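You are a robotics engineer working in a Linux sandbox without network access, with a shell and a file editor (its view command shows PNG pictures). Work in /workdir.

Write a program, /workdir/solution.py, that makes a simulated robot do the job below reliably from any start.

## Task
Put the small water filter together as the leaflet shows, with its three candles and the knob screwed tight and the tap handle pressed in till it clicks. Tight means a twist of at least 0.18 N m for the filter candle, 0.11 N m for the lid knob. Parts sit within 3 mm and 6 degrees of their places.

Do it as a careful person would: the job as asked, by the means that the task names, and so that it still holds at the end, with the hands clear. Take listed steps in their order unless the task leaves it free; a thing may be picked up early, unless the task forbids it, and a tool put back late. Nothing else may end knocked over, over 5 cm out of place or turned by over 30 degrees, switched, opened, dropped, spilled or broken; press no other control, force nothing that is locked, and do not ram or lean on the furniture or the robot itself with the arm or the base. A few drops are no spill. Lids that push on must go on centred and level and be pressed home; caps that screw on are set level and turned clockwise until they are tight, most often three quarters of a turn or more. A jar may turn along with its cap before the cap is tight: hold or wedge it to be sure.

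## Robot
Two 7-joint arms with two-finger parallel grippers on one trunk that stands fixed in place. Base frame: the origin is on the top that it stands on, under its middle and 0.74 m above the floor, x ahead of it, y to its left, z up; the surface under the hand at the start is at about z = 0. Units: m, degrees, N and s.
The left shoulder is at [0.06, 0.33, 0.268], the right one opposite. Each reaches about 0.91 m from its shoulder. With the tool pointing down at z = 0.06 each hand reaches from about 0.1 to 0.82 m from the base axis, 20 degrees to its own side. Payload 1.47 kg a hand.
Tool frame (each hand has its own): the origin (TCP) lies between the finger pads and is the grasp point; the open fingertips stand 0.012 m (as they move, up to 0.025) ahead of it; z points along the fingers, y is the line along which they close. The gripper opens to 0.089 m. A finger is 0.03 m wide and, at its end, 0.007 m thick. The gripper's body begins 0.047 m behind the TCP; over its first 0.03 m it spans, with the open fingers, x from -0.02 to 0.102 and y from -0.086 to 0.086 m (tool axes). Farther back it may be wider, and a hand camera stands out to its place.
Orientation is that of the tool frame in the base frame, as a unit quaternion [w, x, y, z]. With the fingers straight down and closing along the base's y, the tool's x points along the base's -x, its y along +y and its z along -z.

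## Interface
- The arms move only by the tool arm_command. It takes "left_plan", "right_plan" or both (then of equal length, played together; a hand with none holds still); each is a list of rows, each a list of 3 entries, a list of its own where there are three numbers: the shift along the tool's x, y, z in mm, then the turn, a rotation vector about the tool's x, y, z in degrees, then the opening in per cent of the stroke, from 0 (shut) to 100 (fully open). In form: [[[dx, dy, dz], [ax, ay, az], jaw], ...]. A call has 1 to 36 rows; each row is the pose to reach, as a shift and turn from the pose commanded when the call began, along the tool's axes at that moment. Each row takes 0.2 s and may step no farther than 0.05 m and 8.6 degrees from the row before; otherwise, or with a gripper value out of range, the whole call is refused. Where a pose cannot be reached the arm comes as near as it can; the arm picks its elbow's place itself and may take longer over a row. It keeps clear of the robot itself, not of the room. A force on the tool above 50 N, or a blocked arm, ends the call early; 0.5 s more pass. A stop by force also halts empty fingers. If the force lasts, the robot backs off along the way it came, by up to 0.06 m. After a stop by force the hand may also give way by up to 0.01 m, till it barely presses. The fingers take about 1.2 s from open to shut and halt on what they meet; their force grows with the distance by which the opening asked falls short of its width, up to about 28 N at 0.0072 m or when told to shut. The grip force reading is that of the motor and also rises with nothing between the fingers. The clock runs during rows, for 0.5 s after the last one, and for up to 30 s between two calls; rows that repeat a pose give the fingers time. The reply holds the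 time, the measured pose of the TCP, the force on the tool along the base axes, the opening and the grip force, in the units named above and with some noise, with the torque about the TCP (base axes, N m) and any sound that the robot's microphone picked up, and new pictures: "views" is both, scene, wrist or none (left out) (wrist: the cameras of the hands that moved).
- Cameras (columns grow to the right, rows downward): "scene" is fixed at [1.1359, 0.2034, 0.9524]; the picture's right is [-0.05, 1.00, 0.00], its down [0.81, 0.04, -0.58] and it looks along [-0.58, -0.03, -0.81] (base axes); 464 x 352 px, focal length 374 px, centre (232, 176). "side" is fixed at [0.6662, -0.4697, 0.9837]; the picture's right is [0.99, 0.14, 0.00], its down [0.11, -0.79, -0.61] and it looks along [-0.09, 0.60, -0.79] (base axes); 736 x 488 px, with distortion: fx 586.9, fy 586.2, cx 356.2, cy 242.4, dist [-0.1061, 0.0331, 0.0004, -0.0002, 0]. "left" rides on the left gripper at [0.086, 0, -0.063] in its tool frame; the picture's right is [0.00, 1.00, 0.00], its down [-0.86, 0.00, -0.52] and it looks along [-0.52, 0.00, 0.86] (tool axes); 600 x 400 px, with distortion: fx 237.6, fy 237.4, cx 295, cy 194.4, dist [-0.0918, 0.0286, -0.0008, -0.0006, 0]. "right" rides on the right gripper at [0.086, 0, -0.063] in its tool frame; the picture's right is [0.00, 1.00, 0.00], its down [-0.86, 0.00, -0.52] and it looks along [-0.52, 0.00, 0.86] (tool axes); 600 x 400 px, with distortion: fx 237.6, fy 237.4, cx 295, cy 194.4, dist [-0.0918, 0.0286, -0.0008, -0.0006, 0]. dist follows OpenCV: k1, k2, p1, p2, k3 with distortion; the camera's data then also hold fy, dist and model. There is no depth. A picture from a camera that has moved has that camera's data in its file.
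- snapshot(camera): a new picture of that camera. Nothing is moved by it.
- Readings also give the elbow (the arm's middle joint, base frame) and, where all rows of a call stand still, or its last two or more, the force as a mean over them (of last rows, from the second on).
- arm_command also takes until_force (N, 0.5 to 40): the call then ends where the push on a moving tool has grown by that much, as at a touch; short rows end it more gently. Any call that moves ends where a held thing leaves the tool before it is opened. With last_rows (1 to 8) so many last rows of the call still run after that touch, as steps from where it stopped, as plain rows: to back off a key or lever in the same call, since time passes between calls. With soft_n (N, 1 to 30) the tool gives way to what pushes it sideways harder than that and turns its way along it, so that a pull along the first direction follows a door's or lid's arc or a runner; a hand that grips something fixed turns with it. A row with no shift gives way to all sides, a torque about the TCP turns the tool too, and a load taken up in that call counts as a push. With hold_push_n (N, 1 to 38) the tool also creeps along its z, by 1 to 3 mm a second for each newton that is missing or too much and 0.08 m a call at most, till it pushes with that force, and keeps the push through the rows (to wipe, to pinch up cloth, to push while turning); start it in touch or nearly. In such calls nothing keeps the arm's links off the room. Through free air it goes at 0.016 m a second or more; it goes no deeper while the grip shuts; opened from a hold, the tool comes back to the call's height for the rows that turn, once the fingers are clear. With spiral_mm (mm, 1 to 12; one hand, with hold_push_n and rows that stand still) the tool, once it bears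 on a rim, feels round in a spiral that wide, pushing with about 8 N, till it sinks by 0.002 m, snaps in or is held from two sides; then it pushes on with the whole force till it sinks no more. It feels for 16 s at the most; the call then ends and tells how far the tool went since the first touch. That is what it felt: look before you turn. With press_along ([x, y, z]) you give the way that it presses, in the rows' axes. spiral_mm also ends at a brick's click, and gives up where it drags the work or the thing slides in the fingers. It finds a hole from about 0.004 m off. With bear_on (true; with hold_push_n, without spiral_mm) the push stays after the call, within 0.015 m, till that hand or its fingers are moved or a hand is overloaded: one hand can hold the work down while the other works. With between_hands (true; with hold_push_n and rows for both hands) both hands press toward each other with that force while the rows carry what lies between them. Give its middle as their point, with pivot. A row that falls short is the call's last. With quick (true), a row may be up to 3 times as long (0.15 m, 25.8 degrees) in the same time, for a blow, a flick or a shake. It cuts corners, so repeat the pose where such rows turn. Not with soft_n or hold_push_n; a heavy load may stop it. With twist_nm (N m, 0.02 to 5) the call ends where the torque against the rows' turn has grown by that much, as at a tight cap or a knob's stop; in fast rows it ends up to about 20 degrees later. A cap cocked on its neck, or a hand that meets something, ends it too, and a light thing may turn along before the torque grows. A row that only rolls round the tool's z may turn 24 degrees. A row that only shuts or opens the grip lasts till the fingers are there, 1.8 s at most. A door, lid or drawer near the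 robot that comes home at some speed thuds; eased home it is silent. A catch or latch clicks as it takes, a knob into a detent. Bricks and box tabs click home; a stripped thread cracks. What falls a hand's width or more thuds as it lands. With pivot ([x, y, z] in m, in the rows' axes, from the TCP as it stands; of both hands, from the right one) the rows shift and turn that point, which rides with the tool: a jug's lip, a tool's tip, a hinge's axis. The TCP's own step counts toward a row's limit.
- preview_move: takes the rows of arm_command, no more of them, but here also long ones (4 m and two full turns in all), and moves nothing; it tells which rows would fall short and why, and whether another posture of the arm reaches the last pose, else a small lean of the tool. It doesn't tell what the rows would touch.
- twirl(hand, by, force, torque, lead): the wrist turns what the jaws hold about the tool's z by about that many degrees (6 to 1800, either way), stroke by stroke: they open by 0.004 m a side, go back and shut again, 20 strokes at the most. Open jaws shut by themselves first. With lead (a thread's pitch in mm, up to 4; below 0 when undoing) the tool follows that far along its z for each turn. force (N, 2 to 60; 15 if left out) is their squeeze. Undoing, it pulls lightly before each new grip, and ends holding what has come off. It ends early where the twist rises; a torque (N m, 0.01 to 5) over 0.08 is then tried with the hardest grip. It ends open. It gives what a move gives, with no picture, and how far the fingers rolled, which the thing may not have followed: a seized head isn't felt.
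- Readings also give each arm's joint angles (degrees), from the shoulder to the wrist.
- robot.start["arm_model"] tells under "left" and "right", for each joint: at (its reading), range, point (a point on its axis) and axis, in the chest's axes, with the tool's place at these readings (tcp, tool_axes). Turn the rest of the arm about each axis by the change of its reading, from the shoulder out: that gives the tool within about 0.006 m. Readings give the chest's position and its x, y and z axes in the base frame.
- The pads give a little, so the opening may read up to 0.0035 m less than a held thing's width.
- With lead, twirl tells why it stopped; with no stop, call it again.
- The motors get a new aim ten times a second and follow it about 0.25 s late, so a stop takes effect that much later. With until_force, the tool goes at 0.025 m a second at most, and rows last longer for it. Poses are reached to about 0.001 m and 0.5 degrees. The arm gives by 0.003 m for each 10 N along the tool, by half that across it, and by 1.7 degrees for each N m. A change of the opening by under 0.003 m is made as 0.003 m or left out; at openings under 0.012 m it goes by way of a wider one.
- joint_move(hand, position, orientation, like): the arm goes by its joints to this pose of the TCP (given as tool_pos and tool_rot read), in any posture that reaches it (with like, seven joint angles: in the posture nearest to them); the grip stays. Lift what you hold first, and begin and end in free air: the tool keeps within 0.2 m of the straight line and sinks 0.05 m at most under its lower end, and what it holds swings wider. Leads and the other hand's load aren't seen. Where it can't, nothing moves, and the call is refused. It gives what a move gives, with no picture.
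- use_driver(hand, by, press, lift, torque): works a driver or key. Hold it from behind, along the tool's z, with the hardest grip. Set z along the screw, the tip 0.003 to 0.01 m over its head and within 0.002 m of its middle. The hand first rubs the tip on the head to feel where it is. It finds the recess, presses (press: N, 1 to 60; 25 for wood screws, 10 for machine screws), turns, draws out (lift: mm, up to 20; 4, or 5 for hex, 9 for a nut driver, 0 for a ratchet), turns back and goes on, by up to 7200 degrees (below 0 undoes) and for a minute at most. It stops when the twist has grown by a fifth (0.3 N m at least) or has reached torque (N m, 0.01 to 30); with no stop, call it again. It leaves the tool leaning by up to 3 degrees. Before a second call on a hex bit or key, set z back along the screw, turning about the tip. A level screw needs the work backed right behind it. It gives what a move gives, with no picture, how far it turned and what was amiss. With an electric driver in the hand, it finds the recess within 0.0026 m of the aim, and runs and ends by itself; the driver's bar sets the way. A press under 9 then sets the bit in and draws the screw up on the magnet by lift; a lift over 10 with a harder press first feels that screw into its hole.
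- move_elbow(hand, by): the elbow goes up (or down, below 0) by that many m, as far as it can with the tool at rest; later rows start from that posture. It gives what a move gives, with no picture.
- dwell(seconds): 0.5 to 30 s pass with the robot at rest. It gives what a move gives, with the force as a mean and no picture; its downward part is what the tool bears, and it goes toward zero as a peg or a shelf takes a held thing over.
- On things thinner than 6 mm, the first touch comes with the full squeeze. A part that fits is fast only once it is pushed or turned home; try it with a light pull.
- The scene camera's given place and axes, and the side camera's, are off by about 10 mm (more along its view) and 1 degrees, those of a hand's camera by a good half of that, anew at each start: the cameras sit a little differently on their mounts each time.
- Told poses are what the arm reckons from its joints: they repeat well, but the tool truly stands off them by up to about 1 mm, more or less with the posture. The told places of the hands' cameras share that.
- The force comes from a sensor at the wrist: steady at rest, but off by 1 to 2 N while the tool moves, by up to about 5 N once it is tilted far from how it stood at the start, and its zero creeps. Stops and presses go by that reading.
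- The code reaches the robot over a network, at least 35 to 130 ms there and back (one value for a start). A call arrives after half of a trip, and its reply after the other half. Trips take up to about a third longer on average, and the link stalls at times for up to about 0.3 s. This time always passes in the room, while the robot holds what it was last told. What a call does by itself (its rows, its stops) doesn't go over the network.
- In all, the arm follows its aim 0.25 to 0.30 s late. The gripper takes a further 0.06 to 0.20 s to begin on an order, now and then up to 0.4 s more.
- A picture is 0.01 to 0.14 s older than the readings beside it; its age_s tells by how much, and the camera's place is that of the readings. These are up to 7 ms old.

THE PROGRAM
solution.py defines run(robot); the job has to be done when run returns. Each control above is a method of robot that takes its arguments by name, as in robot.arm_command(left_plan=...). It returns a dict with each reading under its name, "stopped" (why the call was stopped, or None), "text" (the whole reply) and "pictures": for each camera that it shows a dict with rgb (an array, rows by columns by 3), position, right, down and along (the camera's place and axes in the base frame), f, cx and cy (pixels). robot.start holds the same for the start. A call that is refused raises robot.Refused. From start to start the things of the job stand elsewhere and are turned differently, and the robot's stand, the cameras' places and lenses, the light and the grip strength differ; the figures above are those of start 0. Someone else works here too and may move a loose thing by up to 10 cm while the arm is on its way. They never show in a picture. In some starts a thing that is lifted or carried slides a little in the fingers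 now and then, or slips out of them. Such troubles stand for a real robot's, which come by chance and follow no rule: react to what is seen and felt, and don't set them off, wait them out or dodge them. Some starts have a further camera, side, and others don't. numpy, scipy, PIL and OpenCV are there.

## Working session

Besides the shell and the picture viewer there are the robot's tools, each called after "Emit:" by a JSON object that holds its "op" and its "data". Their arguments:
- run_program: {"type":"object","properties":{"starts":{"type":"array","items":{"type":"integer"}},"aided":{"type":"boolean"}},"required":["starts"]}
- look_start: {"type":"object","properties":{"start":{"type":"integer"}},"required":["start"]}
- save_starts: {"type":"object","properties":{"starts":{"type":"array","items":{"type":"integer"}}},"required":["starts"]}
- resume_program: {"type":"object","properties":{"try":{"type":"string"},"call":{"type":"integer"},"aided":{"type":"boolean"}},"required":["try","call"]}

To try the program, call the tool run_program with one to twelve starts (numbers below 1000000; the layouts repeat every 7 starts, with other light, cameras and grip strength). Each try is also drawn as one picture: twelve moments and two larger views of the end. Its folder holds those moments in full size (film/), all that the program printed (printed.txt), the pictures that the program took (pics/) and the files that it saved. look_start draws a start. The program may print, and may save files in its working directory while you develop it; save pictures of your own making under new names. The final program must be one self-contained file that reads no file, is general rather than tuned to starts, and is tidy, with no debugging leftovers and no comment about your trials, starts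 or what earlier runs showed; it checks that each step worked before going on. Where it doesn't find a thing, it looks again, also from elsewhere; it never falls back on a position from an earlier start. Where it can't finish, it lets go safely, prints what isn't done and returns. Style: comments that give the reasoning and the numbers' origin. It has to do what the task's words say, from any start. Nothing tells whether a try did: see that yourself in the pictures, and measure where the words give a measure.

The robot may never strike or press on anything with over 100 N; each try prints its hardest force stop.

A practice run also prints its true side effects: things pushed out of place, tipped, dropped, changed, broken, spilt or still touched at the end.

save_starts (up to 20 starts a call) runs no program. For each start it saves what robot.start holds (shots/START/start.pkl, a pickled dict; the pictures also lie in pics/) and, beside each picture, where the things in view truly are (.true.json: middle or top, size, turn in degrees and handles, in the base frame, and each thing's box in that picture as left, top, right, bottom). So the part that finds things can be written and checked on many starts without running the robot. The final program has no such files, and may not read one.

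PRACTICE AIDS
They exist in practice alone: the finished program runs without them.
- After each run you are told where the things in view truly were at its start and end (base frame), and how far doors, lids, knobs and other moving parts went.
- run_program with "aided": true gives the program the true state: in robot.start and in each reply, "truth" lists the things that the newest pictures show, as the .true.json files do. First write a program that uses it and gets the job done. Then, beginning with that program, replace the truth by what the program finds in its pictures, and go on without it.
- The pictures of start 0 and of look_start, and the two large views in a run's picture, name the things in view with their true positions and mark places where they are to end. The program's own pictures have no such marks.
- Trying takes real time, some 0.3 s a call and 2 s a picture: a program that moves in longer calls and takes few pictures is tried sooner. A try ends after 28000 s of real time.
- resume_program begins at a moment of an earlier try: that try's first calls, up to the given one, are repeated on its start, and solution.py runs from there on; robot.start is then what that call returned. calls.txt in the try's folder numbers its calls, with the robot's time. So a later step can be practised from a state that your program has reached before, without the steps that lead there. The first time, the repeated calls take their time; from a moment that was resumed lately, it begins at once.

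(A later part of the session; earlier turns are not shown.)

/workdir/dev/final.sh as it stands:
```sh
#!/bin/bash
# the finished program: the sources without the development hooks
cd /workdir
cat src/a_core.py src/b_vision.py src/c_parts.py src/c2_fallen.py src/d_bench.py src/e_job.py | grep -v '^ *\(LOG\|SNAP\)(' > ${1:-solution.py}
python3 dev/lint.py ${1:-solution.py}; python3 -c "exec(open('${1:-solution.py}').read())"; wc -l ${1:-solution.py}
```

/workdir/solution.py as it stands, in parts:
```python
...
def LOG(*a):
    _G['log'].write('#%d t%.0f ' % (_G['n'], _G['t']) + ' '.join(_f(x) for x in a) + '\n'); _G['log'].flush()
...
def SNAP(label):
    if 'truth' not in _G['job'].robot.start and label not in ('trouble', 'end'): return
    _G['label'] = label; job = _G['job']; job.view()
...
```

```bash
cd /workdir && cat src/d_bench.py
```

```text
# ---------------------------------------------------------------------------------------------
# The left arm among the things on the table: getting about, looking, picking up, putting down
# ---------------------------------------------------------------------------------------------

# Hand places and yaws from which every spot of the table within reach is seen from several sides.
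SURVEY = [(0.45, 0.30, 150), (0.58, 0.36, -150), (0.64, 0.40, -70), (0.66, 0.30, 20), (0.60, 0.05, -20),
          (0.55, 0.02, -110), (0.38, -0.10, -60), (0.33, 0.0, -170), (0.27, 0.02, 40), (0.40, 0.15, 100)]
SURVEY_Z = 0.33
WAITING, PARKED = point((0.45, 0.33), 0.35), point((0.30, -0.45), 0.35)     # the left hand and the right one
ROBOT_POSTS = [(0, 0, 0.06, 1.0), (0.06, 0.33, 0.08, 0.35), (0.06, -0.33, 0.08, 0.35)]  # x, y, radius, top
LOOSE = [CHAMBER, GASKET, PLATE, LID, STRAINER, CARTRIDGE, *[CANDLE] * 3, *[SEAL] * 3, KNOB, HANDLE]


def hand_points(opening):
    """Points on the underside of the fingers, their links, the gripper's body and the camera."""
    tip, half = fingertip(opening) / MM, opening / 2 / MM
    rows = [(15, half, tip), (15, half + 7, tip), (15, half + 12.5, tip - 10), (7, half + 16, -18),
            (7, half + 33, -35), (7, half + 48, -50), (20, 50, -47), (20, 0, -47)]
    points = [(x * a, y * b, z) for x, y, z in rows for a in (-1, 0, 1) for b in (-1, 1)]
    points += [(x, y, z) for x, z in ((30, -47), (72, -55), (110, -60), (-56, -80)) for y in (-25, 0, 25)]
    return np.array(points) * MM


def lowest(rot, opening):
    """The least height of the TCP over the table. The margin grows with the distance from the fingertips."""
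    points = hand_points(opening)
    return (1.2 * MM + 0.03 * np.linalg.norm(points - fingertip(opening) * UP, axis=1) - points @ rot[2]).max()


class Grasp:
    """cost: in metres of room given up for it. then: the tool's axes for setting the part down more upright."""

    def __init__(self, arm, lying, pos, rot, grip, cost, then=None):
        self.arm, self.lying, self.pos, self.rot = arm, lying, pos, rot
        self.grip, self.cost, self.then = grip, cost, then
        self.load = (lying.middle - pos + lying.shape.points @ lying.axes.T) @ rot


def righting_grasps(part, left, right):
    """Near the table the hand can lean only so far. So it takes a fallen part leaning over its top
    end, and sets it down leaning the other way. The other grasps only serve to move the part.

    A hand that lies almost level needs much room; the right arm finds that beyond the table's edge."""
    if isinstance(part, Part):
        part = Lying(part.kind, part.pose[:3] + SHAPES[part.kind].middle * UP, part.pose[YAW] - 90, 0)
    for lying in part.readings():
        shape, tilt = lying.shape, lying.tilt
        floor = lying.middle[2] - shape.height(lying.axes)
        floor *= floor > 0.008      # it lies on something other than the table
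        leanings, asides = (-60, -45, -30, -15, 0, 15, 30, 38, 45, 52, 59, 66), (0,)
        if floor > 0.04:            # on the filter the hand stays steep, and only the pads' edges get into a corner
            leanings, asides = (-30, -15, 0, 15, 30), (0, -0.008, 0.008)
        holds = [(hold, grip, (0, 180)) for hold, grip in shape.holds]
        if lying.kind is GASKET:    # a ring can be taken anywhere
            for angle in range(15, 360, 30):
                side = bearing(turn([0, 1, 0], tilt) @ point(unit(angle + 90), 0))
                holds.append((point(0.0635 * unit(angle), 0.006), holds[0][1], (side, side + 180)))
        if lying.kind.radius < 0.02 and tilt > 0:       # a small part can be moved end to end too
            span = shape.points @ lying.axes.T @ point(unit(lying.heading), 0)
            holds.append((lying.axes.T @ point(unit(lying.heading) * (span.max() + span.min()) / 2, 0),
                          Grip(0, np.ptp(span) / MM - 2, np.ptp(span) / MM + 10), (90, 270)))
        for rank, (hold, grip, sides) in enumerate(holds):
            for side, lean, aside in itertools.product(sides, leanings, asides):
                rot = tool_axes(lying.heading + side, lean if side == 180 else -lean)
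                pos = lying.middle + lying.axes @ hold - rot @ (aside, 0, fingertip(grip.width) - 0.012)
                lift = max(0.0, floor + lowest(rot, grip.width) - pos[2])
                pos[2] += lift
                if lift * abs(rot[2]).max() > 0.0145 or lying.kind is CHAMBER and tilt - lean > 55:
                    continue    # off the pads, or the inner finger would not come in by the chamber's open end
                cost = 0.002 * min(rank, 3) + 0.1 * lift + 0.4 * abs(aside)
                yield Grasp(left, lying, pos, rot, grip, cost + 0.012 + 1e-4 * abs(lean))
                if not tilt or side % 180:
                    continue
                # From its head a part is only tipped onto its side. It may drop farther then, as may a squat one.
                full = tilt - shape.rests[-2] if tilt > 150 else tilt
                bearable = 0.003 if shape.slant < 8 and tilt < 150 else 0.012
                for pitch in (full, 0.8 * full if tilt > 150 else full - shape.slant):
                    back = turn(lying.axes[:, 1], -pitch)
                    resting = shape.height(back @ lying.axes) + (back @ (pos - lying.middle))[2]
                    drop = lowest(back @ rot, grip.width) - resting
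                    if drop < bearable and abs(pitch - lean) < 70 and pitch > 0:
                        extra = 0.3 * max(drop, 0) + 1e-4 * (full - pitch) + 5e-7 * (lean ** 2 + (pitch - lean) ** 2)
                        for arm in (left, right) if max(lean, pitch - lean) > 62 else (left,):
                            yield Grasp(arm, lying, pos, rot, grip, cost + extra, back @ rot)


class Bench:
    def __init__(self, robot):
        self.sounds = []
        readings = dict(robot.start, sounds=self.sounds)
        self.left, self.right = Arm(robot, "left", readings), Arm(robot, "right", readings)
        self.arm = self.left    # the one at work
        self.robot, self.eye = robot, Eye(robot.start["pictures"]["left"], self.arm)
        self.tank = self.leaflet = None
        self.loose, self.built = [], []
        self.rounds = 0         # of looking over the table
        self.attempts = []      # the tool poses of grasps that have not worked
        self.lost = None        # the kind of part that has dropped or gone astray in the present step
        self.tabletop = np.zeros(GRID.shape[:2], bool)
        # The part in the fingers and its grip; its foot, its axes and its outermost points in the tool frame.
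        self.held = self.grip = self.held_foot = self.held_axes = self.load = None

    # --- Getting about ---

    def gaps(self, points, ignore=()):
        """The distance from each point to the nearest known thing. Things count as posts from the table up.

        ignore: the part that is to be taken, then those that it lies on. What stands up from these still counts."""
        posts = ROBOT_POSTS + [post for part in self.loose + self.built if part not in ignore for post in part.posts]
        posts += [post for part in ignore[1:] if isinstance(part, Part) for post in part.inner_posts]
        if self.tank and self.tank not in ignore:
            posts += [(*self.tap, 0.02, 0.082), (*(0.3 * self.tank.xy + 0.7 * self.tap), 0.012, 0.05)]
        posts = np.array(posts)
        beside = np.linalg.norm(points[:, None, :2] - posts[:, :2], axis=-1) - posts[:, 2]
        above = points[:, None, 2] - posts[:, 3]
        gaps = np.where((beside > 0) & (above > 0), np.hypot(beside, above), np.maximum(beside, above)).min(1)
        return np.minimum(gaps, self.leaflet_gaps(points)) if self.leaflet else gaps

    def leaflet_gaps(self, points):
        (foot, lean), (width, depth, height) = self.leaflet, LEAFLET
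        along, back = (points[:, :2] - foot) @ unit(lean - 90), (points[:, :2] - foot) @ unit(lean)
        above = (points[:, 2] * depth - back * height) / math.hypot(depth, height)
        return np.max([abs(along) - width / 2, back - depth, above], axis=0)

    def clearance(self, pos, rot, opening, ignore=(), arm=None):
        """The room round the gripper, the wrist and the forearm. Only the gripper may touch what is to be ignored."""
        links = (arm or self.arm).posture(pos, rot).links
        return min(self.gaps(pos + hand_points(opening) @ rot.T, ignore).min(),
                   (np.minimum(self.gaps(links), links[:, 2]) - LINK_RADII).min())

    def margin(self, arm, pos, rot, opening, ignore=()):
        """The room for a hand that may lean far, which takes the joints near their ends."""
        posture = arm.posture(pos, rot)
        roll, pitch, twist = posture.roll, posture.angles[5], posture.angles[4]
        if not posture.possible or abs(roll) > 157 or not 15 < pitch < 125 or abs(twist) > 78:
            return -1.0
        if abs(wrap(bearing(rot[:, 1]) + 90 - arm.outward(pos))) > 150:
            return -1.0
        return min(self.clearance(pos, rot, opening, ignore, arm), posture.spare - 0.012)

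    @property
    def tap(self):
        return self.tank.xy + TAP_OUT * MM * unit(self.tank.pose[YAW])

    def hang(self, rot):
        """How far the fingertips or their load reach below the TCP."""
        return 0.025 if self.held is None else max(0.025, -(self.load @ rot[2]).min())

    def overhead(self, pos, rot, low=False):
        """The place above pos where the hand and its load clear everything, or if low, all but the leaflet."""
        # A lost part may lie on top of the filter.
        tops = [part.top + (self.lost.height if self.lost else 0) for part in self.built]
        height = max(tops + ([part.top for part in self.loose] if low else [LEAFLET[2]])) + self.hang(rot) + 0.025
        return self.arm.within_reach(point(pos, max(pos[2], height)), rot)

    def misses_leaflet(self, pos):
        """Whether the hand can swing round the shoulder to pos just over the tank's height.

        A ring that is held by its wall stands out 0.14 m from the TCP, farther than the hand itself."""
        arm = self.arm
        ends = [(arm.outward(end), norm(end[:2] - arm.shoulder)) for end in (arm.pos, pos)]
        way = [point(arm.shoulder + out * unit(swing), TANK.height + 0.025) for swing, out in np.linspace(*ends, 12)]
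        return bool(self.leaflet) and self.leaflet_gaps(np.array(way)).min() > 0.15

    def approach(self, pos, rot, jaw=None):
        """A straight line. Anything may have been moved by 10 cm, so among the things the hand goes by feel."""
        arm = self.arm
        near = [part.top for part in self.loose + self.built if norm(part.xy - pos[:2]) < part.kind.radius + 0.18]
        above = max(near, default=0.0) + self.hang(rot) + 0.005
        if pos[2] > above:
            arm.move(pos, rot, jaw)
            return
        if arm.pos[2] > above + 0.02:
            arm.move(pos, rot, jaw, (arm.pos[2] - above) / (arm.pos[2] - pos[2]))
        if arm.move(pos, rot, jaw, until_force=10):
            raise Trouble("the hand met something on its way")

    def rise(self, low=False):
        """Straight up past the neighbours first, since higher up the arm may draw in or give up its lean."""
        arm = self.arm
        start, rot = arm.pos, arm.goal[1]
        top = self.overhead(start, erect(rot), low)
        if (norm(top[:2] - start[:2]) > 0.01 or leans(rot)) and start[2] < 0.12:
            arm.move(arm.within_reach(start + 0.11 * UP, rot))
        if top[2] - arm.pos[2] > 0.005 or leans(rot):
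            arm.move(top, erect(rot))

    def go(self, pos, rot, jaw=None):
        """A part is carried no higher than the things on the way ask, as it may break or bounce away if it falls.

        A far lean is taken on only on the way down: so the posture stays the one foreseen."""
        arm = self.arm
        swing = abs(arm.posture(pos, rot).angles - arm.read("joint angles"))[4:].max()
        near = norm(pos[:2] - arm.pos[:2]) < 0.1 and swing < 45 and not (leans(rot) or leans(arm.rot) or self.held)
        if not (near and all(self.clearance(arm.pos + t * (pos - arm.pos), r, arm.opening) > 0.006
                             for t, r in ((0, arm.rot), (0.33, arm.rot), (0.67, rot), (1, rot)))):
            low = self.held is not None and self.misses_leaflet(pos)
            self.rise(low)
            arm.travel(self.overhead(pos, erect(rot), low), erect(rot), pos)
            if leans(rot) and pos[2] < 0.14:
                self.approach(arm.within_reach(point(pos, 0.15), rot), rot, jaw)
        if norm(pos - arm.pos) > 3 * MM or jaw not in (None, arm.jaw):
            self.approach(pos, rot, jaw)

    # --- Looking ---

    def picture(self):
        self.arm.call("dwell", seconds=0.5)     # the picture is older than the readings: be at rest
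        return dict(self.robot.snapshot(camera="left")["pictures"]["left"], tool=(self.arm.pos, self.arm.rot))

    def view(self):
        return View(self.picture(), self.eye)

    def lookout(self, target, radius, rot, opening, aside=0.0):
        """The TCP's place from which a round thing is seen almost from above, whole and clear of the fingers.

        The picture ends 12 degrees behind straight down, so the camera stands just inside the thing's edge."""
        aside += 0.015 * wrap(self.rounds - 1, 3)       # after trouble, look from a little elsewhere
        camera = target + point(rot[:2, 0] * max(0.012, radius - 0.017), 0.14 + 0.7 * radius) + aside * rot[:, 1]
        pos = self.arm.within_reach(camera - rot @ (CAMERA_AT[0], 0, -CAMERA_AT[1]), rot)
        while pos[2] < SURVEY_Z and self.clearance(pos, rot, opening) < 0.012:
            pos = self.arm.within_reach(pos + 0.01 * UP, rot)
        return pos

    def look(self, target, radius, rot, jaw=None, aside=0.0):
        self.go(self.lookout(target, radius, rot, max(jaw or 0, self.arm.opening), aside), rot, jaw)
        return self.view()

    def look_twice(self, target, radius):
        """From two opposite sides, which gives heights and tilts and cancels the camera's own errors."""
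        outward = self.arm.outward(target) + 35 * wrap(self.rounds - 1, 3)
        sides = sorted((-90, 90), key=lambda side: abs(side - self.arm.read("joint angles")[6]))
        return [self.look(target, radius, tool_axes(outward + side)) for side in sides]

    def survey_pictures(self):
        """Each round after the first looks from somewhat different places."""
        pictures, shift = [], 0.025 * (self.rounds > 0) * unit(137 * self.rounds)
        for x, y, yaw in SURVEY:
            rot = tool_axes(yaw + 400 * shift[0])
            self.go(self.overhead(point(shift + (x, y), SURVEY_Z), rot), rot)
            pictures.append(self.picture())
        self.rounds += 1
        return pictures

    def calibrate_roughly(self, views):
        """The camera's mounting is the one under which the seals stay put from view to view.

        As it is told, they wander by up to 25 mm: too far to trace their edges. So their common middle comes first."""
< truncated lines 251-389 >
...self.clearance(pos, rot, grip.opening, self.beneath(part)) - 0.008 * self.tried(pos, rot)
                    lookout = self.lookout(point(part.xy, part.top), kind.radius, rot, grip.opening)
                    # Room counts most, up to 15 mm. The rest is weighed in metres of room too.
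                    worth = min(room, 0.015) + 3 * min(room - 0.003, 0) + 0.2 * min(posture.spare, 0.06)
                    cost = 0.011 * rank + 0.006 * (lean != 0) + 0.02 * lookout[2] + 1e-5 * abs(posture.roll)
                    options.append((worth - cost, room, pos, rot, grip))
        return max(options, key=lambda option: option[0])[1:]

    def beneath(self, part):
        """The part, and what it lies on or in."""
        return [part] + [other for other in self.loose + self.built if other is not part
                         and other.kind.radius > 0.06 and norm(other.xy - part.xy) < other.kind.radius]

    def forget(self, part, why):
        """The part is not as it was thought to be; the next look round will search for it anew."""
        self.loose.remove(part)
        self.lost = part.kind
        raise Trouble(why)

    def close_on(self, part, pos, grip, play):
        """The last stretch, by feel, and the grip."""
        arm, name = self.arm, part.kind.name
        arm.settle()
        if arm.move(pos, until_force=4):
            if norm(arm.pos - pos) > 3 * MM:
                self.forget(part, f"the fingers met something beside the {name}")
            arm.move(arm.pos + MM * UP)
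        # A seal is held with half the force, which keeps it nearly round.
        arm.grip(grip.width - 3.7 * MM if part.kind is SEAL else 0.0)
        if not arm.holds(grip.width, play):
            self.forget(part, f"the fingers did not close on the {name} as they should")
        self.attempts.pop()
        self.loose.remove(part)
        self.held, self.grip = part, grip

    def pick(self, part):
        arm, kind = self.arm, part.kind
        _, _, rot, grip = self.plan_grasp(part)
        view = self.look(point(part.xy, part.top), kind.radius, rot, grip.opening)
        if not self.on_filter(part):
            pose, share = measure([view], kind.outline, part.pose, (X, Y, YAW), 6 * MM, kind.period)
            LOG("pick", kind.name, share, (pose - part.pose)[:2] * 1000, pose)
            if share < 0.55:
                self.forget(part, f"the {kind.name} is no longer where it was seen")
            part.pose = pose
        _, pos, rot, grip = self.plan_grasp(part)
        if pos is None:
            raise Trouble(f"the {kind.name} is out of reach")
        above = point(pos, part.top + 0.035)
        self.attempts.append((pos, rot))
        self.go(arm.within_reach(point(pos, max(above[2], arm.pos[2])), rot), rot, grip.opening)
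        self.approach(above, rot)
        self.close_on(part, pos, grip, 2.5 * MM)
        self.held_foot, self.held_axes = arm.rot.T @ (part.pose[:3] - arm.pos), arm.rot.T @ pose_axes(part.pose)
        # The fingers have centred what they hold between them.
        self.held_foot[1] = round(self.held_foot[1] / kind.radius) * (kind.radius - grip.width / 2)
        self.load = self.held_foot + (SHAPES[kind].points + SHAPES[kind].middle * UP) @ self.held_axes.T
        SNAP("held")

    # --- Putting down ---

    def carrying(self, foot, yaw):
        """The tool pose that stands the held part upright with its foot there, turned to that yaw."""
        rot = turn(UP, yaw) @ self.held_axes.T
        return foot - rot @ self.held_foot, rot

    def yaw_for(self, tool_yaw):
        """The held part's yaw when the tool has that yaw."""
        return tool_yaw - bearing(self.held_axes[1, :2]) - 90

    def hover(self, foot, yaw, height):
        """Carry the held part to that height above a place. Returns the TCP's place with the part down there."""
        pos, rot = self.carrying(foot, yaw)
        self.go(pos + height * UP, rot)
        self.arm.settle()
        SNAP("over")
        return pos

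    def feel_in(self, pos, short):
        """Go down by feel. Where the part stops more than `short` too high, try again a little aside."""
        arm = self.arm
        for n in range(13):
            aim = pos + point((n > 0) * (1.2 if n < 7 else 2.4) * MM * unit(60 * n + 30 * (n > 6)), 0)
            if n:
                arm.move(point(aim, arm.pos[2] + 0.003))
            touched = arm.move(aim - 0.005 * UP, until_force=4)
            LOG("touch", touched, (arm.pos - pos) * 1000)
            if not touched:
                raise Trouble(f"the {self.held.kind.name} met no seat")
            if arm.pos[2] - pos[2] > 2.5 * MM:
                arm.sink(5)
                LOG("pushed", (arm.pos - pos) * 1000, arm.force, arm.moment)
                arm.ease()
            if arm.pos[2] - pos[2] < short:
                return
        raise Trouble(f"the {self.held.kind.name} does not go into its seat")

    def lower(self, foot, yaw, depth):
        """Bring the held part down into a seat that is `depth` deep.

        A part that has slid in the fingers seems to stop some 7 mm short. Whether it is down is seen afterwards."""
        self.feel_in(self.hover(foot, yaw, depth + 0.014), max(depth - 2.5 * MM, 7.5 * MM))

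    def let_go(self, opening=None):
        """Open, and note where the part was left."""
        arm, kind = self.arm, self.held.kind
        part = Part(kind, [*(arm.pos + arm.rot @ self.held_foot), bearing((arm.rot @ self.held_axes)[:, 0]), 0, 0])
        self.held = None
        arm.grip(opening or self.grip.opening)
        return part

    def free_spots(self, kind):
        """The roomiest places on the table that are easy to reach, and their room."""
        room = ndimage.distance_transform_edt(self.tabletop) * CELL - 0.02
        posts = [post for part in self.loose + self.built for post in part.posts] + [(*self.tap, 0.02, 0.08)]
        for x, y, radius, top in posts:
            room = np.minimum(room, np.linalg.norm(GRID - (x, y), axis=-1) - radius - 0.15 * top)
        reach = np.linalg.norm(GRID - self.left.shoulder, axis=-1)
        room = np.minimum(room, 0.12) - 0.05 * abs(reach - 0.5)
        room[(reach < 0.33) | (reach > 0.66) | (GRID[..., 0] < 0.25) | (GRID[..., 1] < -0.15)] = 0
        spots = []
        for _ in range(16):
            spots.append(peak(room))
            room[cells_within(spots[-1][1], 0.05)] = 0
        return [(room, xy) for room, xy in spots if room > max(kind.radius, 0.025)]

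    def landings(self, arm, spots, load, rot, grip):
        """Tool poses that put a load on the table with the tool leaning as in rot, and their margins."""
        z = max(-(load @ rot[2]).min(), lowest(rot, grip.width))
        for (room, xy), yaw in itertools.product(spots, range(0, 360, 15)):
            spin = turn(UP, yaw)
            pos = point(xy - (spin @ rot)[:2] @ load.mean(0), z)
            margin = self.margin(arm, pos, spin @ rot, grip.opening)
            if margin > 0.003:
                yield room, pos, spin, margin

    def set_down(self, rot, sequels=()):
        """Put the held part on the table.

        sequels: grasps, each with its TCP's place counted from the present one. One of them is to have room then."""
        arm, options = self.arm, []
        for room, pos, spin, margin in self.landings(arm, self.free_spots(self.held.kind), self.load, rot, self.grip):
            after = max((self.margin(grasp.arm, pos + spin @ shift, spin @ grasp.rot, grasp.grip.opening)
                         for grasp, shift in sequels), default=1.0)
            strain = abs(arm.posture(pos, spin @ rot).angles[4:] - (0, 60, 0)).sum()
            worth = min(margin, 0.025) + np.clip(after, -0.05, 0.03) + 0.15 * room - 3e-5 * strain
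            options.append((worth, pos, spin @ rot))
        if not options:
            raise Trouble("there is no room on the table")
        _, pos, rot = max(options, key=lambda option: option[0])
        LOG("set down", pos * 1000, arm.posture(pos, rot).angles)
        self.go(pos + 0.04 * UP, rot)
        arm.settle()
        SNAP("down")
        arm.move(pos - 0.005 * UP, until_force=3)
        LOG("put", (arm.pos - pos) * 1000, arm.read("joint angles"))
        part = Lying(self.held.kind, arm.pos + arm.rot @ self.load.mean(0), 0, 0)
        self.let_go()
        self.loose.append(part)
        self.rise()
        return part

    def free_hand(self):
        """Leave the hand empty and high up. A part still held is set down on the table."""
        arm = self.arm
        arm.call("dwell", seconds=0.5)
        arm.goal = (arm.pos, tool_axes(arm.yaw) if abs(arm.rot[2, 2]) > 0.995 else arm.rot)
        if self.held is not None and arm.holds(self.grip.width, 4 * MM):
            self.set_down(arm.goal[1])
        elif self.held is not None:
            self.lost, self.held = self.held.kind, None
        elif arm.read("grasp_force") > 1.5:
            arm.grip(min(STROKE, arm.opening + 0.01))
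        self.rise()

    # --- Standing up what has fallen ---

    def look_all_round(self, target, radius):
        outward = self.arm.outward(target) + 20 * wrap(self.rounds - 1, 3)
        return [self.look(target, radius, tool_axes(outward + side), aside=0.085) for side in (-135, -45, 45, 135)]

    def inspect(self, part):
        """Look at a stray part aslant from all round. If it stands upright, it is an ordinary part again."""
        kind = part.kind
        views = self.look_all_round(point(part.xy, part.top), max(0.055, kind.height, kind.radius + 0.03))
        hull = part.middle + part.shape.points @ part.axes.T
        views = [view for view in views if view.shows(view.project(hull)).mean() > 0.8]
        like, found = find_lie(views, kind, part.xy) if len(views) > 1 else (0, None)
        if like < 0.35:
            self.forget(part, f"the {kind.name} is not where it seemed to be")
        if kind is KNOB and abs(found.tilt - 90) > 70:      # it looks alike either way up, but for its dark hole
            hole, ring = (np.mean([view.around("light", point(found.xy, found.top), radius) for view in views])
                          for radius in (1.5 * MM, 11 * MM))
            LOG("hole", float(hole / ring))
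            found = Lying(kind, found.middle, 0, 180 * (hole < 0.7 * ring))
        rest = min(found.shape.rests, key=lambda rest: abs(rest - found.tilt))
        if abs(found.tilt - rest) < 7 and kind.radius < 0.06:     # a small part's tilt is known better than it is seen
            z = max(found.shape.height(turn([0, 1, 0], rest)), found.middle[2] - 0.004)
            found = Lying(kind, point(found.xy, z), found.heading, rest)
        if found.tilt < (4 if kind.radius > 0.06 else 15):
            level = min(LEVELS, key=lambda level: abs(level - found.middle[2] + found.shape.middle))
            found = Part(kind, [*found.xy, level, found.heading + 90, 0, 0])
        self.loose[self.loose.index(part)] = found
        return found

    def plan_righting(self, part):
        """The best grasp that has room, and the grasps that would right the part if they had room."""
        spots, beneath = self.free_spots(part.kind), self.beneath(part)

        def lands(grasp):
            landings = self.landings(grasp.arm, spots, grasp.load, grasp.then, grasp.grip)
            return any(margin > 0.012 for *_, margin in landings)

        def worth(grasp):
            margin = self.margin(grasp.arm, grasp.pos, grasp.rot, grasp.grip.opening, beneath)
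            margin -= 0.008 * self.tried(grasp.pos, grasp.rot)
            return 2 * min(margin, 0.01) + 3 * min(margin - 0.002, 0) - grasp.cost - 0.006 * (grasp.arm is self.right)

        grasps = [grasp for grasp in righting_grasps(part, self.left, self.right) if grasp.then is None or lands(grasp)]
        best = max(grasps, key=worth, default=None)
        if best is None or worth(best) < -0.12:
            self.forget(part, f"the {part.kind.name} lies where it cannot be taken")
        return best, sorted((grasp for grasp in grasps if grasp.then is not None), key=lambda grasp: grasp.cost)[:8]

    def shift(self, part, grasp, sequels):
        """Take the part with that grasp and set it down in the open."""
        arm, pos, rot, grip = self.arm, grasp.pos, grasp.rot, grasp.grip
        LOG("righting", arm.side, pos * 1000, "lean", round(math.degrees(math.acos(min(1, -rot[2, 2])))), grasp.then is not None and round(math.degrees(math.acos(min(1, -grasp.then[2, 2])))), arm.posture(pos, rot).angles, round(self.margin(arm, pos, rot, grip.opening, self.beneath(part)) * 1000), round(grip.width * 1000))
        above = pos - 0.045 * rot[:, 2] if part.kind is CHAMBER else point(pos, max(pos[2], part.top) + 0.035)
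        while self.clearance(above, rot, grip.opening, [part]) < 0.008:
            above = above + 0.01 * UP
        self.attempts.append((pos, rot))
        self.go(above, rot, grip.opening)
        self.close_on(part, pos, grip, 5 * MM)
        LOG("took", arm.opening * 1000, arm.read("joint angles"))
        self.held_foot, self.held_axes = arm.rot.T @ (grasp.lying.foot - arm.pos), arm.rot.T @ grasp.lying.axes
        self.load = grasp.load + (pos - arm.pos) @ rot
        if grasp.then is None:
            return self.set_down(rot, [(other, other.pos - pos) for other in sequels])
        return self.set_down(grasp.then)

    @contextlib.contextmanager
    def working_with(self, arm):
        """The right arm works only while the left one waits on its own side."""
        if arm is self.left:
            yield
            return
        self.go(self.overhead(WAITING, tool_axes(0)), tool_axes(0))
        self.arm = arm
        try:
            try:
                yield
            finally:
                self.free_hand()
                self.park()
        finally:
            self.arm = self.left

    def park(self):
        self.right.travel(PARKED, tool_axes(-30))

    def relocate(self, part):
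        grasp, sequels = self.plan_righting(part)
        with self.working_with(grasp.arm):
            return self.shift(part, grasp, sequels)

    def make_ready(self, part):
        """Stand a part up if it has fallen, and move it into the open if it is hemmed in or far out."""
        for _ in range(6):
            if isinstance(part, Lying):
                part = self.inspect(part)
            if isinstance(part, Part) and (self.on_filter(part) or self.plan_grasp(part)[0] > 0):
                return part
            part = self.relocate(part)
        self.forget(part, f"the {part.kind.name} does not stand up")

    def fetch(self, kind):
        """Pick up such a part: an upright one if there is one, the nearest to the tank first."""
        parts = [part for part in self.loose if part.kind is kind]
        if not parts:
            raise Trouble(f"no {kind.name} is in sight")
        part = min(parts, key=lambda part: (isinstance(part, Lying), norm(part.xy - self.tank.xy)))
        self.pick(self.make_ready(part))
```

```bash
cd /workdir && dev/final.sh && grep -c "LOG\|SNAP" solution.py; cp solution.py dev/final_046.py; cat src/e_job.py | head -c 29000
```

```text
attrs never read set()
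2070 solution.py
0


# ---------------------------------------------------------------------------------------------
# The job, in the leaflet's order. Each part is placed, then fastened or checked.
# ---------------------------------------------------------------------------------------------

# The height of each part's foot in the finished filter, as felt with the arm.
SEAT = {HANDLE: 0.046, CARTRIDGE: 0.024, PLATE: 0.127, SEAL: 0.139, CANDLE: 0.147, GASKET: 0.139,
        CHAMBER: 0.148, STRAINER: 0.243, LID: 0.259, KNOB: 0.290}
STUD_TOP = 0.157
PITCH = 1.75 * MM       # of both threads: they draw a part down by 5 mm in three turns
TRIES = 8               # at each step


class Thread:
    """start: the foot's height where the thread takes. tip, width: where the fingers turn the part.
    torque: what it is tightened to."""

    def __init__(self, start, tip, width, torque):
        self.start, self.tip, self.width, self.torque = start * MM, tip * MM, width * MM, torque


# The task asks for 0.18 and 0.11 N m. The rest is a margin for the wrist sensor, whose zero creeps.
THREADS = {CANDLE: Thread(152, 74, 24.2, 0.30), KNOB: Thread(294.5, 6.5, 33.5, 0.24)}


class Job(Bench):
    def __init__(self, robot):
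        super().__init__(robot)
        self.placed = None      # the part that is on the filter but not yet fastened or checked
        self.turned = 0.0       # how far it has been screwed on
        self.doubts = 0         # how often it has not been seen there

    def parts(self, kind):
        return [part for part in self.built if part.kind is kind]

    def install(self, opening=None, z=None):
        self.placed = self.let_go(opening)
        self.placed.pose[Z] = z or SEAT[self.placed.kind]
        self.built.append(self.placed)

    def take_off(self, part, why):
        """The part lies badly on the filter: it counts as loose again, to be picked up from there."""
        self.built.remove(part)
        self.loose.append(part)
        self.placed = None
        raise Trouble(f"the {part.kind.name} {why}")

    def give_up(self):
        """The part that was thought to be placed is to be searched for."""
        self.built.remove(self.placed)
        self.lost, self.placed = self.placed.kind, None

    def check(self, name, views, outline, pose, free, slack=4 * MM, period=None, least=0.5):
        found, share = measure(views, outline, pose, free, slack, period)
        LOG("check", name, round(share, 2), (found - pose)[:3] * 1000, found[3:])
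        if share < least:
            raise Unseen(f"the {name} is not seen where it should be")
        return found

    def check_seated(self, part):
        """Measure a wide round part from two sides. If it lies level and at its height, it is in its seat."""
        kind = part.kind
        views = self.look_twice(point(part.xy, part.top), kind.radius)
        pose = self.check(kind.name, views, kind.outline, part.pose, (X, Y, Z, YAW, TILT_X, TILT_Y),
                          (12 if self.lost else 4) * MM, kind.period, least=0.4)
        LOG("seated", (pose[:2] - self.tank.xy) * 1000, (pose[Z] - SEAT[kind]) * 1000)
        if self.lost and pose[Z] - SEAT[kind] < -3.3 * MM:
            raise Unseen(f"the {kind.name} is not there, only the rim below it")
        part.pose = pose
        if part.pose[Z] - SEAT[kind] > 2.5 * MM or norm(part.pose[TILT_X:]) > 2:
            self.take_off(part, "is not down in its seat")
        part.pose[[Z, TILT_X, TILT_Y]] = SEAT[kind], 0, 0

    def start(self):
        self.right.to_height(max(0.38, self.right.pos[2]))
        self.park()
        self.arm.to_height(max(0.35, self.arm.pos[2]))
        self.get_bearings()

    # --- The tap handle ---

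    def measure_tank(self):
        tank, along = self.tank, self.tank.pose[YAW]
        views = [self.look(point(tank.xy, tank.top), TANK.radius, tool_axes(along + side)) for side in (-60, 60)]
        outline = TANK.outline + [HANDLE_IN_TAP if self.parts(HANDLE) else TAP]
        tank.pose = self.check("tank", views, outline, tank.pose, (X, Y, YAW), 6 * MM)

    def find_bore(self):
        """A handle that stands askew in the tap hides the bore, but marks its place."""
        for part in self.loose:
            if part.kind is HANDLE and self.on_filter(part):
                return part.xy
        self.measure_tank()
        view = self.look(point(self.tap, 0.062), 0.012, tool_axes(self.tank.pose[YAW]))
        return self.check("tap", [view], [TAP], self.tank.pose, (X, Y))[:2] + self.tap - self.tank.xy

    def place_handle(self):
        bore, along = self.find_bore(), self.tank.pose[YAW]
        self.fetch(HANDLE)
        self.sounds.clear()
        # It slides in freely until a millimetre short of home.
        yaw = min(along + np.array([90, 270]), key=lambda yaw: abs(wrap(yaw - self.yaw_for(self.arm.outward(bore)))))
        self.lower(point(bore, SEAT[HANDLE] + MM), yaw, 0.015)
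        self.install(self.grip.width + 0.007)
        self.arm.to_height(0.2)

    def click_handle(self, handle):
        """The tank tips over at about 12 N on the tap, so the left hand holds its far rim down."""
        arm, helper, along = self.left, self.right, self.tank.pose[YAW]
        view = self.look(point(handle.xy, handle.top), HANDLE.radius, tool_axes(along))
        handle.pose = self.check("tap handle", [view], HANDLE.outline, handle.pose, (X, Y, YAW), period=180)
        if abs(wrap(handle.pose[YAW] - along - 90, 180)) > 4:
            self.take_off(handle, "stands askew in the tap")
        rim = self.tank.xy - 0.0705 * unit(along)
        yaw = min(along + np.array([120, 180, 240]), key=lambda yaw: abs(wrap(yaw - arm.outward(rim))))
        self.go(point(rim, self.tank.top + fingertip(0) + 0.012), tool_axes(yaw), 0.0)
        if not arm.to_height(self.tank.top + fingertip(0) - 0.006, until_force=4):
            raise Trouble("the tank's rim was not felt")
        beside = helper.within_reach(point(handle.xy + 0.1 * unit(along), 0.3), tool_axes(along))
        try:
            helper.travel(beside, tool_axes(along))
            helper.move(point(handle.xy, handle.top + 0.1), jaw=0.0)
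            helper.to_height(handle.top + fingertip(0) + 0.02)
            helper.settle()
            if not helper.to_height(handle.top + fingertip(0) - 0.006, until_force=4):
                raise Trouble("the tap handle was not felt")
            arm.bear(14)    # only now, because a stop at a touch slackens both arms
            arm.bear(18)
            for force in (8, 14, 20, 25, 30, 34, 38, 41, 43):
                helper.bear(force)
                LOG("press", helper.pos * 1000, helper.force, arm.read("tool_pos"), arm.force, self.sounds)
                if any(word in sound for sound in self.sounds for word in ("snap", "click")):
                    break
            else:
                raise Trouble("the tap handle did not click")
        finally:
            helper.ease()
            helper.move(point(helper.pos, 0.2))
            helper.move(beside)
            self.park()
            arm.ease()
            arm.to_height(0.2)

    # --- The cartridge and the plate ---

    def place_cartridge(self):
        self.measure_tank()
        self.fetch(CARTRIDGE)
        self.lower(point(self.tank.xy, SEAT[CARTRIDGE]), self.yaw_for(self.tank.pose[YAW]), 0.011)
        self.install(0.03)
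        self.arm.to_height(0.2)

    def check_cartridge(self, part):
        """Its socket is 3.5 mm too wide, so it does not centre itself. Only its stem shows well."""
        views = self.look_twice(point(part.xy, self.tank.top), TANK.radius)
        self.tank.pose = self.check("tank", views, TANK.outline, self.tank.pose, (X, Y))
        slack = (24 if self.lost else 4) * MM       # one that has dropped in may stand anywhere on the tank's floor
        part.pose = self.check("cartridge", views, [STEM], part.pose, (X, Y, Z), slack, least=0.4)
        LOG("seated", (part.xy - self.tank.xy) * 1000, (part.pose[Z] - SEAT[CARTRIDGE]) * 1000)
        if part.pose[Z] - SEAT[CARTRIDGE] > 3 * MM or norm(part.xy - self.tank.xy) > 2.3 * MM:
            self.take_off(part, "is not in the middle of its socket")
        part.pose[Z] = SEAT[CARTRIDGE]

    def place_plate(self):
        self.measure_tank()
        self.fetch(PLATE)
        # One stud lies opposite the tap. Each candle will drag the plate about a degree clockwise.
        wanted = self.yaw_for(self.tank.pose[YAW])
        self.lower(point(self.tank.xy, SEAT[PLATE]), wanted + wrap(self.tank.pose[YAW] + 182 - wanted, 120), 0.008)
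        self.install()

    # --- The seals ---

    def find_stud(self, index):
        """Measure the plate again, and one of its studs from straight above. Returns its place and the tool's yaw."""
        plate, = self.parts(PLATE)
        direction = plate.pose[YAW] + 120 * index
        xy = plate.xy + STUD_OUT * MM * unit(direction)
        yaw = self.arm.outward(xy) + np.clip(wrap(direction - self.arm.outward(xy)), -150, 150)
        view = self.look(point(xy, STUD_TOP), 0.035, tool_axes(yaw))
        plate.pose = self.check("plate", [view], [PLATE.outline[0], PLATE.outline[1 + index]], plate.pose, (X, Y, YAW))
        xy = plate.xy + STUD_OUT * MM * unit(plate.pose[YAW] + 120 * index)
        return self.check("stud", [view], [STUD], [*xy, STUD_TOP, 0, 0, 0], (X, Y), 0)[:2], yaw

    def place_seal(self):
        arm = self.arm
        xy, yaw = self.find_stud(len(self.parts(SEAL)))
        self.fetch(SEAL)
        pos = self.hover(point(xy, STUD_TOP), self.yaw_for(yaw), 0.012)
        arm.move(pos - 0.004 * UP, until_force=4)
        LOG("seal", (arm.pos - pos) * 1000)
        self.install(z=STUD_TOP)
        self.placed.pose[:2] = xy

    def push_seal(self, seal):
        """The fingertips straddle the stud and push the seal down it."""
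        arm, gap = self.arm, 0.016
        home = SEAT[SEAL] + SEAL.height + fingertip(gap)
        self.go(point(seal.xy, STUD_TOP + 0.045), tool_axes(arm.yaw))
        arm.grip(gap)
        arm.settle()
        arm.to_height(home - 0.005, until_force=6)
        LOG("seal touched", (arm.pos - point(seal.xy, home)) * 1000)
        for _ in range(14):
            before = arm.pos[2]
            arm.bear(min(36, arm.force[2] + 9))
            LOG("seal pushed", (arm.pos - point(seal.xy, home)) * 1000, arm.force)
            if arm.force[2] > 18 and arm.pos[2] < home + 1.5 * MM and before - arm.pos[2] < 1.5 * MM:
                break
        with contextlib.suppress(Trouble):      # the robot may report the seal under its fingertips as a lost load
            arm.ease()
        short = arm.pos[2] - home
        arm.grip(gap + 0.006)
        arm.to_height(0.22)
        seal.pose[Z] = SEAT[SEAL] + max(0.0, short)
        view = self.look(point(seal.xy, STUD_TOP), 0.035, tool_axes(arm.yaw))
        red = view.around("red", point(seal.xy, seal.top), 11 * MM).mean()
        LOG("seal seen", float(red), short * 1000)
        if red < 0.6:
            self.give_up()
            raise Trouble("the seal is not on its stud")
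        if short > 2 * MM:
            self.take_off(seal, "did not go down its stud")

    # --- The candles and the knob ---

    def start_thread(self, xy, depth):
        """Set the held part `depth` deep on its stud and give it a sixth of a turn, so that it stays there.

        It may have slid in the fingers by as much as that depth, and the thread takes hold at once.
        So its foot is first felt on the stud's top, 6 mm off centre and away from its neighbours."""
        arm, thread, tool_yaw = self.arm, THREADS[self.held.kind], self.arm.outward(xy) + 30
        yaw, aside = self.yaw_for(tool_yaw), 0.006 * unit(tool_yaw + 90)
        aside *= math.copysign(1, aside @ (xy - self.tank.xy))
        pos = self.hover(point(xy + aside, thread.start + depth), yaw, 0.013)
        if not arm.move(pos - 0.004 * UP, until_force=3):
            raise Trouble("the stud was not felt")
        slid = max(0.0, arm.pos[2] - pos[2]) * arm.rot[2]
        LOG("gauged", (arm.pos - pos) * 1000)
        self.held_foot, self.load = self.held_foot - slid, self.load - slid
        arm.move(arm.pos + 0.005 * UP)
        pos, rot = self.carrying(point(xy, thread.start), yaw)
        arm.move(pos + (depth + 0.005) * UP, rot)
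        arm.settle()
        self.feel_in(pos, depth / 2)
        try:
            arm.bear(6)
            arm.roll(60, 6, arm.pos + arm.rot @ self.held_foot)
            LOG("started", arm.pos * 1000, arm.force, arm.moment)
            arm.ease()
        finally:
            self.install(self.grip.width + 0.008, thread.start)
            self.turned = 60

    def place_candle(self):
        xy, _ = self.find_stud(len(self.parts(CANDLE)))
        self.fetch(CANDLE)
        self.start_thread(xy, 0.005)

    def place_knob(self):
        self.fetch(KNOB)
        self.start_thread(self.parts(LID)[0].xy, 0.009)

    def screw(self, part):
        """Turn it home stroke by stroke. The hand presses down meanwhile, and so holds what lies
        below by friction: 25 N hold well over 0.5 N m."""
        arm, kind, thread = self.arm, part.kind, THREADS[part.kind]
        wide, outward = thread.width + 0.013, arm.outward(part.xy)
        view = self.look(point(part.xy, part.top), kind.radius, tool_axes(outward + 130))
        part.pose = self.check(kind.name, [view], kind.outline[-1:], part.pose, (X, Y, YAW), period=kind.period)
        while self.turned < 1600:
            # The fingers come down on the flats of the candle's hexagon.
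            yaw = outward + 130 + wrap(part.pose[YAW] + 30 - outward - 130, 60)
            pos = point(part.xy, thread.start - PITCH * self.turned / 360 + thread.tip + fingertip(thread.width))
            if arm.pos[2] > pos[2] + 0.01:
                self.go(pos + 0.03 * UP, tool_axes(yaw), wide)
            else:
                arm.roll(wrap(arm.yaw - outward) - (yaw - outward), 22)
            if arm.move(pos, tool_axes(yaw), until_force=4):
                raise Trouble(f"the fingers met the {kind.name}'s top")
            arm.grip(0.0)
            LOG("regrip", self.turned, arm.opening, arm.pos * 1000, arm.force, arm.moment)
            try:
                tight = self.stroke(thread)
            finally:
                self.turned += (yaw - arm.yaw + 10) % 360 - 10
                part.pose[YAW] = arm.yaw - 30
                arm.ease()
                arm.grip(wide)
            if tight:
                LOG("tight", self.turned)
                part.pose[Z] = SEAT[kind]
                return self.check_screwed(part)
        raise Trouble(f"the {kind.name} does not get tight")

    def stroke(self, thread):
        """Both threads seat after three turns. Fast rows would run into the seat and kick the plate round."""
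        arm = self.arm
        if not arm.holds(thread.width):
            raise Trouble("the fingers did not close on the part to be turned")
        slack = arm.moment[2]
        arm.bear(14)
        if self.turned < 960:
            seated = arm.roll(min(240, 1020 - self.turned), 16, twist_nm=0.12)
        else:
            arm.bear(17)
            seated = arm.roll(90, 2.5, twist_nm=0.08) or arm.roll(90, 2.5, twist_nm=0.08)
        LOG("stroke", seated, arm.pos * 1000, arm.force, arm.moment)
        if not seated:
            return False
        for force in (15, 24, 26):
            arm.bear(force)
        for _ in range(min(20, int(arm.roll_left / 2))):
            arm.roll(2, 2)
            LOG("tighten", arm.yaw, arm.force, arm.moment)
            if arm.moment[2] - slack > thread.torque:
                return True
        return False

    def check_screwed(self, part):
        """A cocked thread gets tight too, but with the part standing high: feel its top."""
        arm, top = self.arm, part.top + fingertip(0)
        arm.move(point(part.xy, top + 0.012))
        arm.grip(0.0)
        arm.to_height(top - 0.004, until_force=4)
        LOG("top", (arm.pos[2] - top) * 1000)
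        high = arm.pos[2] - top
        arm.to_height(top + 0.03)
        if abs(high) > 2.5 * MM:
            raise Trouble(f"the {part.kind.name} is tight but not at its height")

    def square_plate(self):
        """Measure how far the candles have dragged the plate round, and turn it back by one of them."""
        arm, (plate,), (handle,), candles = self.arm, self.parts(PLATE), self.parts(HANDLE), self.parts(CANDLE)
        view = self.look(point(handle.xy, handle.top), HANDLE.radius, tool_axes(self.tank.pose[YAW]))
        handle.pose = self.check("tap handle", [view], HANDLE.outline, handle.pose, (X, Y, YAW), 6 * MM)
        for tolerance in (2, 2.5, 3, 4):
            views = self.look_twice(point(plate.xy, candles[0].top), 0.05)
            for candle in candles:
                candle.pose = self.check("candle", views, CANDLE.outline[-1:], candle.pose, (X, Y, YAW), 6 * MM, 60)
            plate.pose[:2] = np.mean([candle.xy for candle in candles], axis=0)
            play = self.tank.xy - plate.xy      # beyond 1.3 mm the tank has gone along with the plate
            self.tank.pose[:2] = plate.xy + play * 1.3 * MM / max(norm(play), 1.3 * MM)
            self.tank.pose[YAW] = bearing(handle.xy - self.tank.xy)
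            off = np.mean([wrap(bearing(candle.xy - plate.xy) - self.tank.pose[YAW] - 180, 120) for candle in candles])
            plate.pose[YAW] += wrap(self.tank.pose[YAW] + 180 + off - plate.pose[YAW], 120)
            LOG("plate off", off, play * 1000)
            if abs(off) < tolerance:
                return
            candle, thread = candles[0], THREADS[CANDLE]
            yaw = arm.outward(candle.xy) + wrap(candle.pose[YAW] + 30 - arm.outward(candle.xy), 60)
            pos = point(candle.xy, SEAT[CANDLE] + thread.tip + fingertip(thread.width))
            self.go(pos + 0.03 * UP, tool_axes(yaw), thread.width + 0.013)
            arm.settle()
            arm.move(pos, until_force=4)
            arm.grip(0.0)
            arm.roll(off, 1, point(plate.xy, pos[2]))
            arm.grip(thread.width + 0.013)
        raise Trouble("the plate does not turn back to its place")

    # --- The gasket, the chamber, the strainer and the lid ---

    def place_gasket(self):
        """The fingers go down between two candles until the gripper's body is just over their tops."""
        arm, (plate,) = self.arm, self.parts(PLATE)
        views = self.look_twice(point(plate.xy, STUD_TOP + 0.02), PLATE.radius)
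        plate.pose = self.check("plate", views, PLATE.outline[:1], plate.pose, (X, Y))
        self.fetch(GASKET)
        side = 90 * np.sign(self.held_foot[1])
        yaw = min((plate.pose[YAW] + 60 + 120 * k - side for k in range(3)),
                  key=lambda yaw: abs(wrap(yaw - arm.outward(plate.xy))))
        pos = self.hover(point(plate.xy, STUD_TOP), self.yaw_for(yaw), 0.015)
        arm.move(pos - 0.01 * UP, until_force=3)
        LOG("gasket", (arm.pos - pos) * 1000)
        self.install(0.018)

    def check_gasket(self, gasket):
        plate, = self.parts(PLATE)
        views = self.look_twice(point(plate.xy, STUD_TOP + 0.02), PLATE.radius)
        plate.pose = self.check("plate", views, PLATE.outline[:1], plate.pose, (X, Y))
        gasket.pose[:2] = plate.xy
        # Should it have caught on the plate's rim, the chamber will push it down, and is measured in its turn.
        black = np.max([view.around("black", point(gasket.xy, z * MM), 63 * MM)
                        for view in views for z in (148, 157, 165)], axis=0)
        LOG("gasket seen", float(black.mean()))
        if black.mean() < 0.6:
            self.give_up()
            raise Trouble("the gasket is not seen round the candles")

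    def place_on(self, kind, below, depth):
        """A part that is held by its wall goes on with the hand on its near side, where the arm reaches higher."""
        self.fetch(kind)
        foot = point(self.parts(below)[0].xy, SEAT[kind])
        self.lower(foot, self.yaw_for(self.arm.outward(foot) + math.copysign(60, self.held_foot[1])), depth)
        self.install()

    def true_up(self):
        """Each joint has a millimetre of play, and turning the knob takes it all up to one side.

        The jaws close on the knob over the tank's axis, which draws the lid back there."""
        arm, (lid,), thread = self.arm, self.parts(LID), THREADS[KNOB]
        pos = point(self.tank.xy, SEAT[KNOB] + thread.tip + fingertip(thread.width))
        for tolerance in (1.2, 1.5, 2, 2.5):
            views = self.look_twice(point(lid.xy, lid.top), LID.radius)
            lid.pose = self.check("lid", views, LID.outline, lid.pose, (X, Y))
            off = lid.xy - self.tank.xy
            LOG("lid off", off * 1000)
            if norm(off) < tolerance * MM:
                return
            yaw = arm.outward(pos) + wrap(bearing(off) + 90 - arm.outward(pos), 180)
            self.go(pos + 0.022 * UP, tool_axes(yaw), thread.width + 0.018)
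            arm.settle()
            if arm.move(pos, until_force=4):
                raise Trouble("the fingers met the knob's top")
            arm.settle()
            arm.grip(0.0)
            arm.grip(thread.width + 0.018)
        raise Trouble("the lid does not come over the tank's axis")

    # --- The whole ---

    def steps(self):
        def fitting(place, finish):
            def step():
                if self.placed is None:
                    place()
                finish(self.placed)
                self.placed, self.lost, self.turned, self.doubts = None, None, 0.0, 0
            return step

        return [("the first look round", self.start),
                ("the tap handle", fitting(self.place_handle, self.click_handle)),
                ("the cartridge", fitting(self.place_cartridge, self.check_cartridge)),
                ("the candle plate", fitting(self.place_plate, self.check_seated)),
                *[(f"seal {k}", fitting(self.place_seal, self.push_seal)) for k in (1, 2, 3)],
                *[(f"candle {k}", fitting(self.place_candle, self.screw)) for k in (1, 2, 3)],
                ("the plate's turn", self.square_plate),
                ("the gasket", fitting(self.place_gasket, self.check_gasket)),
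                ("the chamber", fitting(lambda: self.place_on(CHAMBER, PLATE, 0.009), self.check_seated)),
                ("the strainer", fitting(lambda: self.place_on(STRAINER, CHAMBER, 0.02), self.check_seated)),
                ("the lid", fitting(lambda: self.place_on(LID, STRAINER, 0.009), self.check_seated)),
                ("the knob", fitting(self.place_knob, self.screw)),
                ("the truing of the stack", self.true_up)]

    def search_filter(self, kind):
        """A lost part that is not on the table has dropped onto the filter, most likely into its own place.

        A grey one shows only by its edges: it is taken to be in its place, and the step's check will tell."""
        xy, yaw = self.top.xy, self.tank.pose[YAW] + 180
        if kind is HANDLE:
            xy, yaw = self.tap, yaw + 90
        elif kind in (SEAL, CANDLE):
            xy = xy + STUD_OUT * MM * unit(self.top.pose[YAW] + 120 * len(self.parts(kind)))
        if SHAPES[kind].colour != "grey":
            middle, high = xy if kind is HANDLE else self.tank.xy, max(part.top for part in self.built) + kind.height
            views = self.look_all_round(point(middle, high - 0.02), 0.07)
            like, found = find_aloft(views, kind, middle, (SEAT[kind] - 0.02, high + 0.03), self.parts(kind))
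            if like < 0.3:
                raise Trouble(f"the {kind.name} is neither on the table nor on the filter")
            askew = found.tilt > (40 if kind is SEAL else 12)       # pressing it down its stud sets a seal level
            if askew or norm(found.xy - xy) > 0.006 or found.foot[2] > SEAT[kind] + 0.024:
                self.loose.append(found)
                self.relocate(found)
                return
        self.placed = Part(kind, [*xy, THREADS[kind].start if kind in THREADS else SEAT[kind], yaw, 0, 0])
        self.built.append(self.placed)

    def recover(self, trouble):
        """Empty the hand and find everything anew. If a placed part is not seen, the filter may have been moved,
        so it is given up only the second time."""
        SNAP("trouble")
        self.free_hand()
        if isinstance(trouble, Unseen) and self.placed:
            self.doubts += 1
            if self.doubts % 2 == 0:
                self.give_up()
        if self.tank is not None and self.lost in self.look_round():
            self.search_filter(self.lost)

    def attempt(self, name, step):
        """Whether the step got done."""
        trouble = None
        for _ in range(TRIES):
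            try:
                if trouble:
                    self.recover(trouble)
                step()
                return True
            except Exception as error:      # a refused call or a fit that breaks down is a trouble like any other
                trouble = error
                print(f"{name}: {trouble}")
        return False

    def put_down_here(self):
        """The last resort for a part that finds no place: straight down until it is borne."""
        if self.held is not None:
            self.arm.move(point(self.arm.pos, lowest(self.arm.rot, self.grip.opening)), self.arm.rot, until_force=3)
            self.let_go()
        self.rise()

    def clear_hands(self):
        for way in (self.free_hand, self.put_down_here):
            try:
                return way()
            except Exception as trouble:
                print(f"clearing the hands: {trouble}")


def run(robot):
    job = Job(robot)
    steps = job.steps()
    for number, (name, step) in enumerate(steps):
        if not job.attempt(name, step):
            print("Not done:", ", ".join(name for name, _ in steps[number:]))
            break
    else:
        print("The filter is put together.")
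    job.clear_hands()
    SNAP("end")
```

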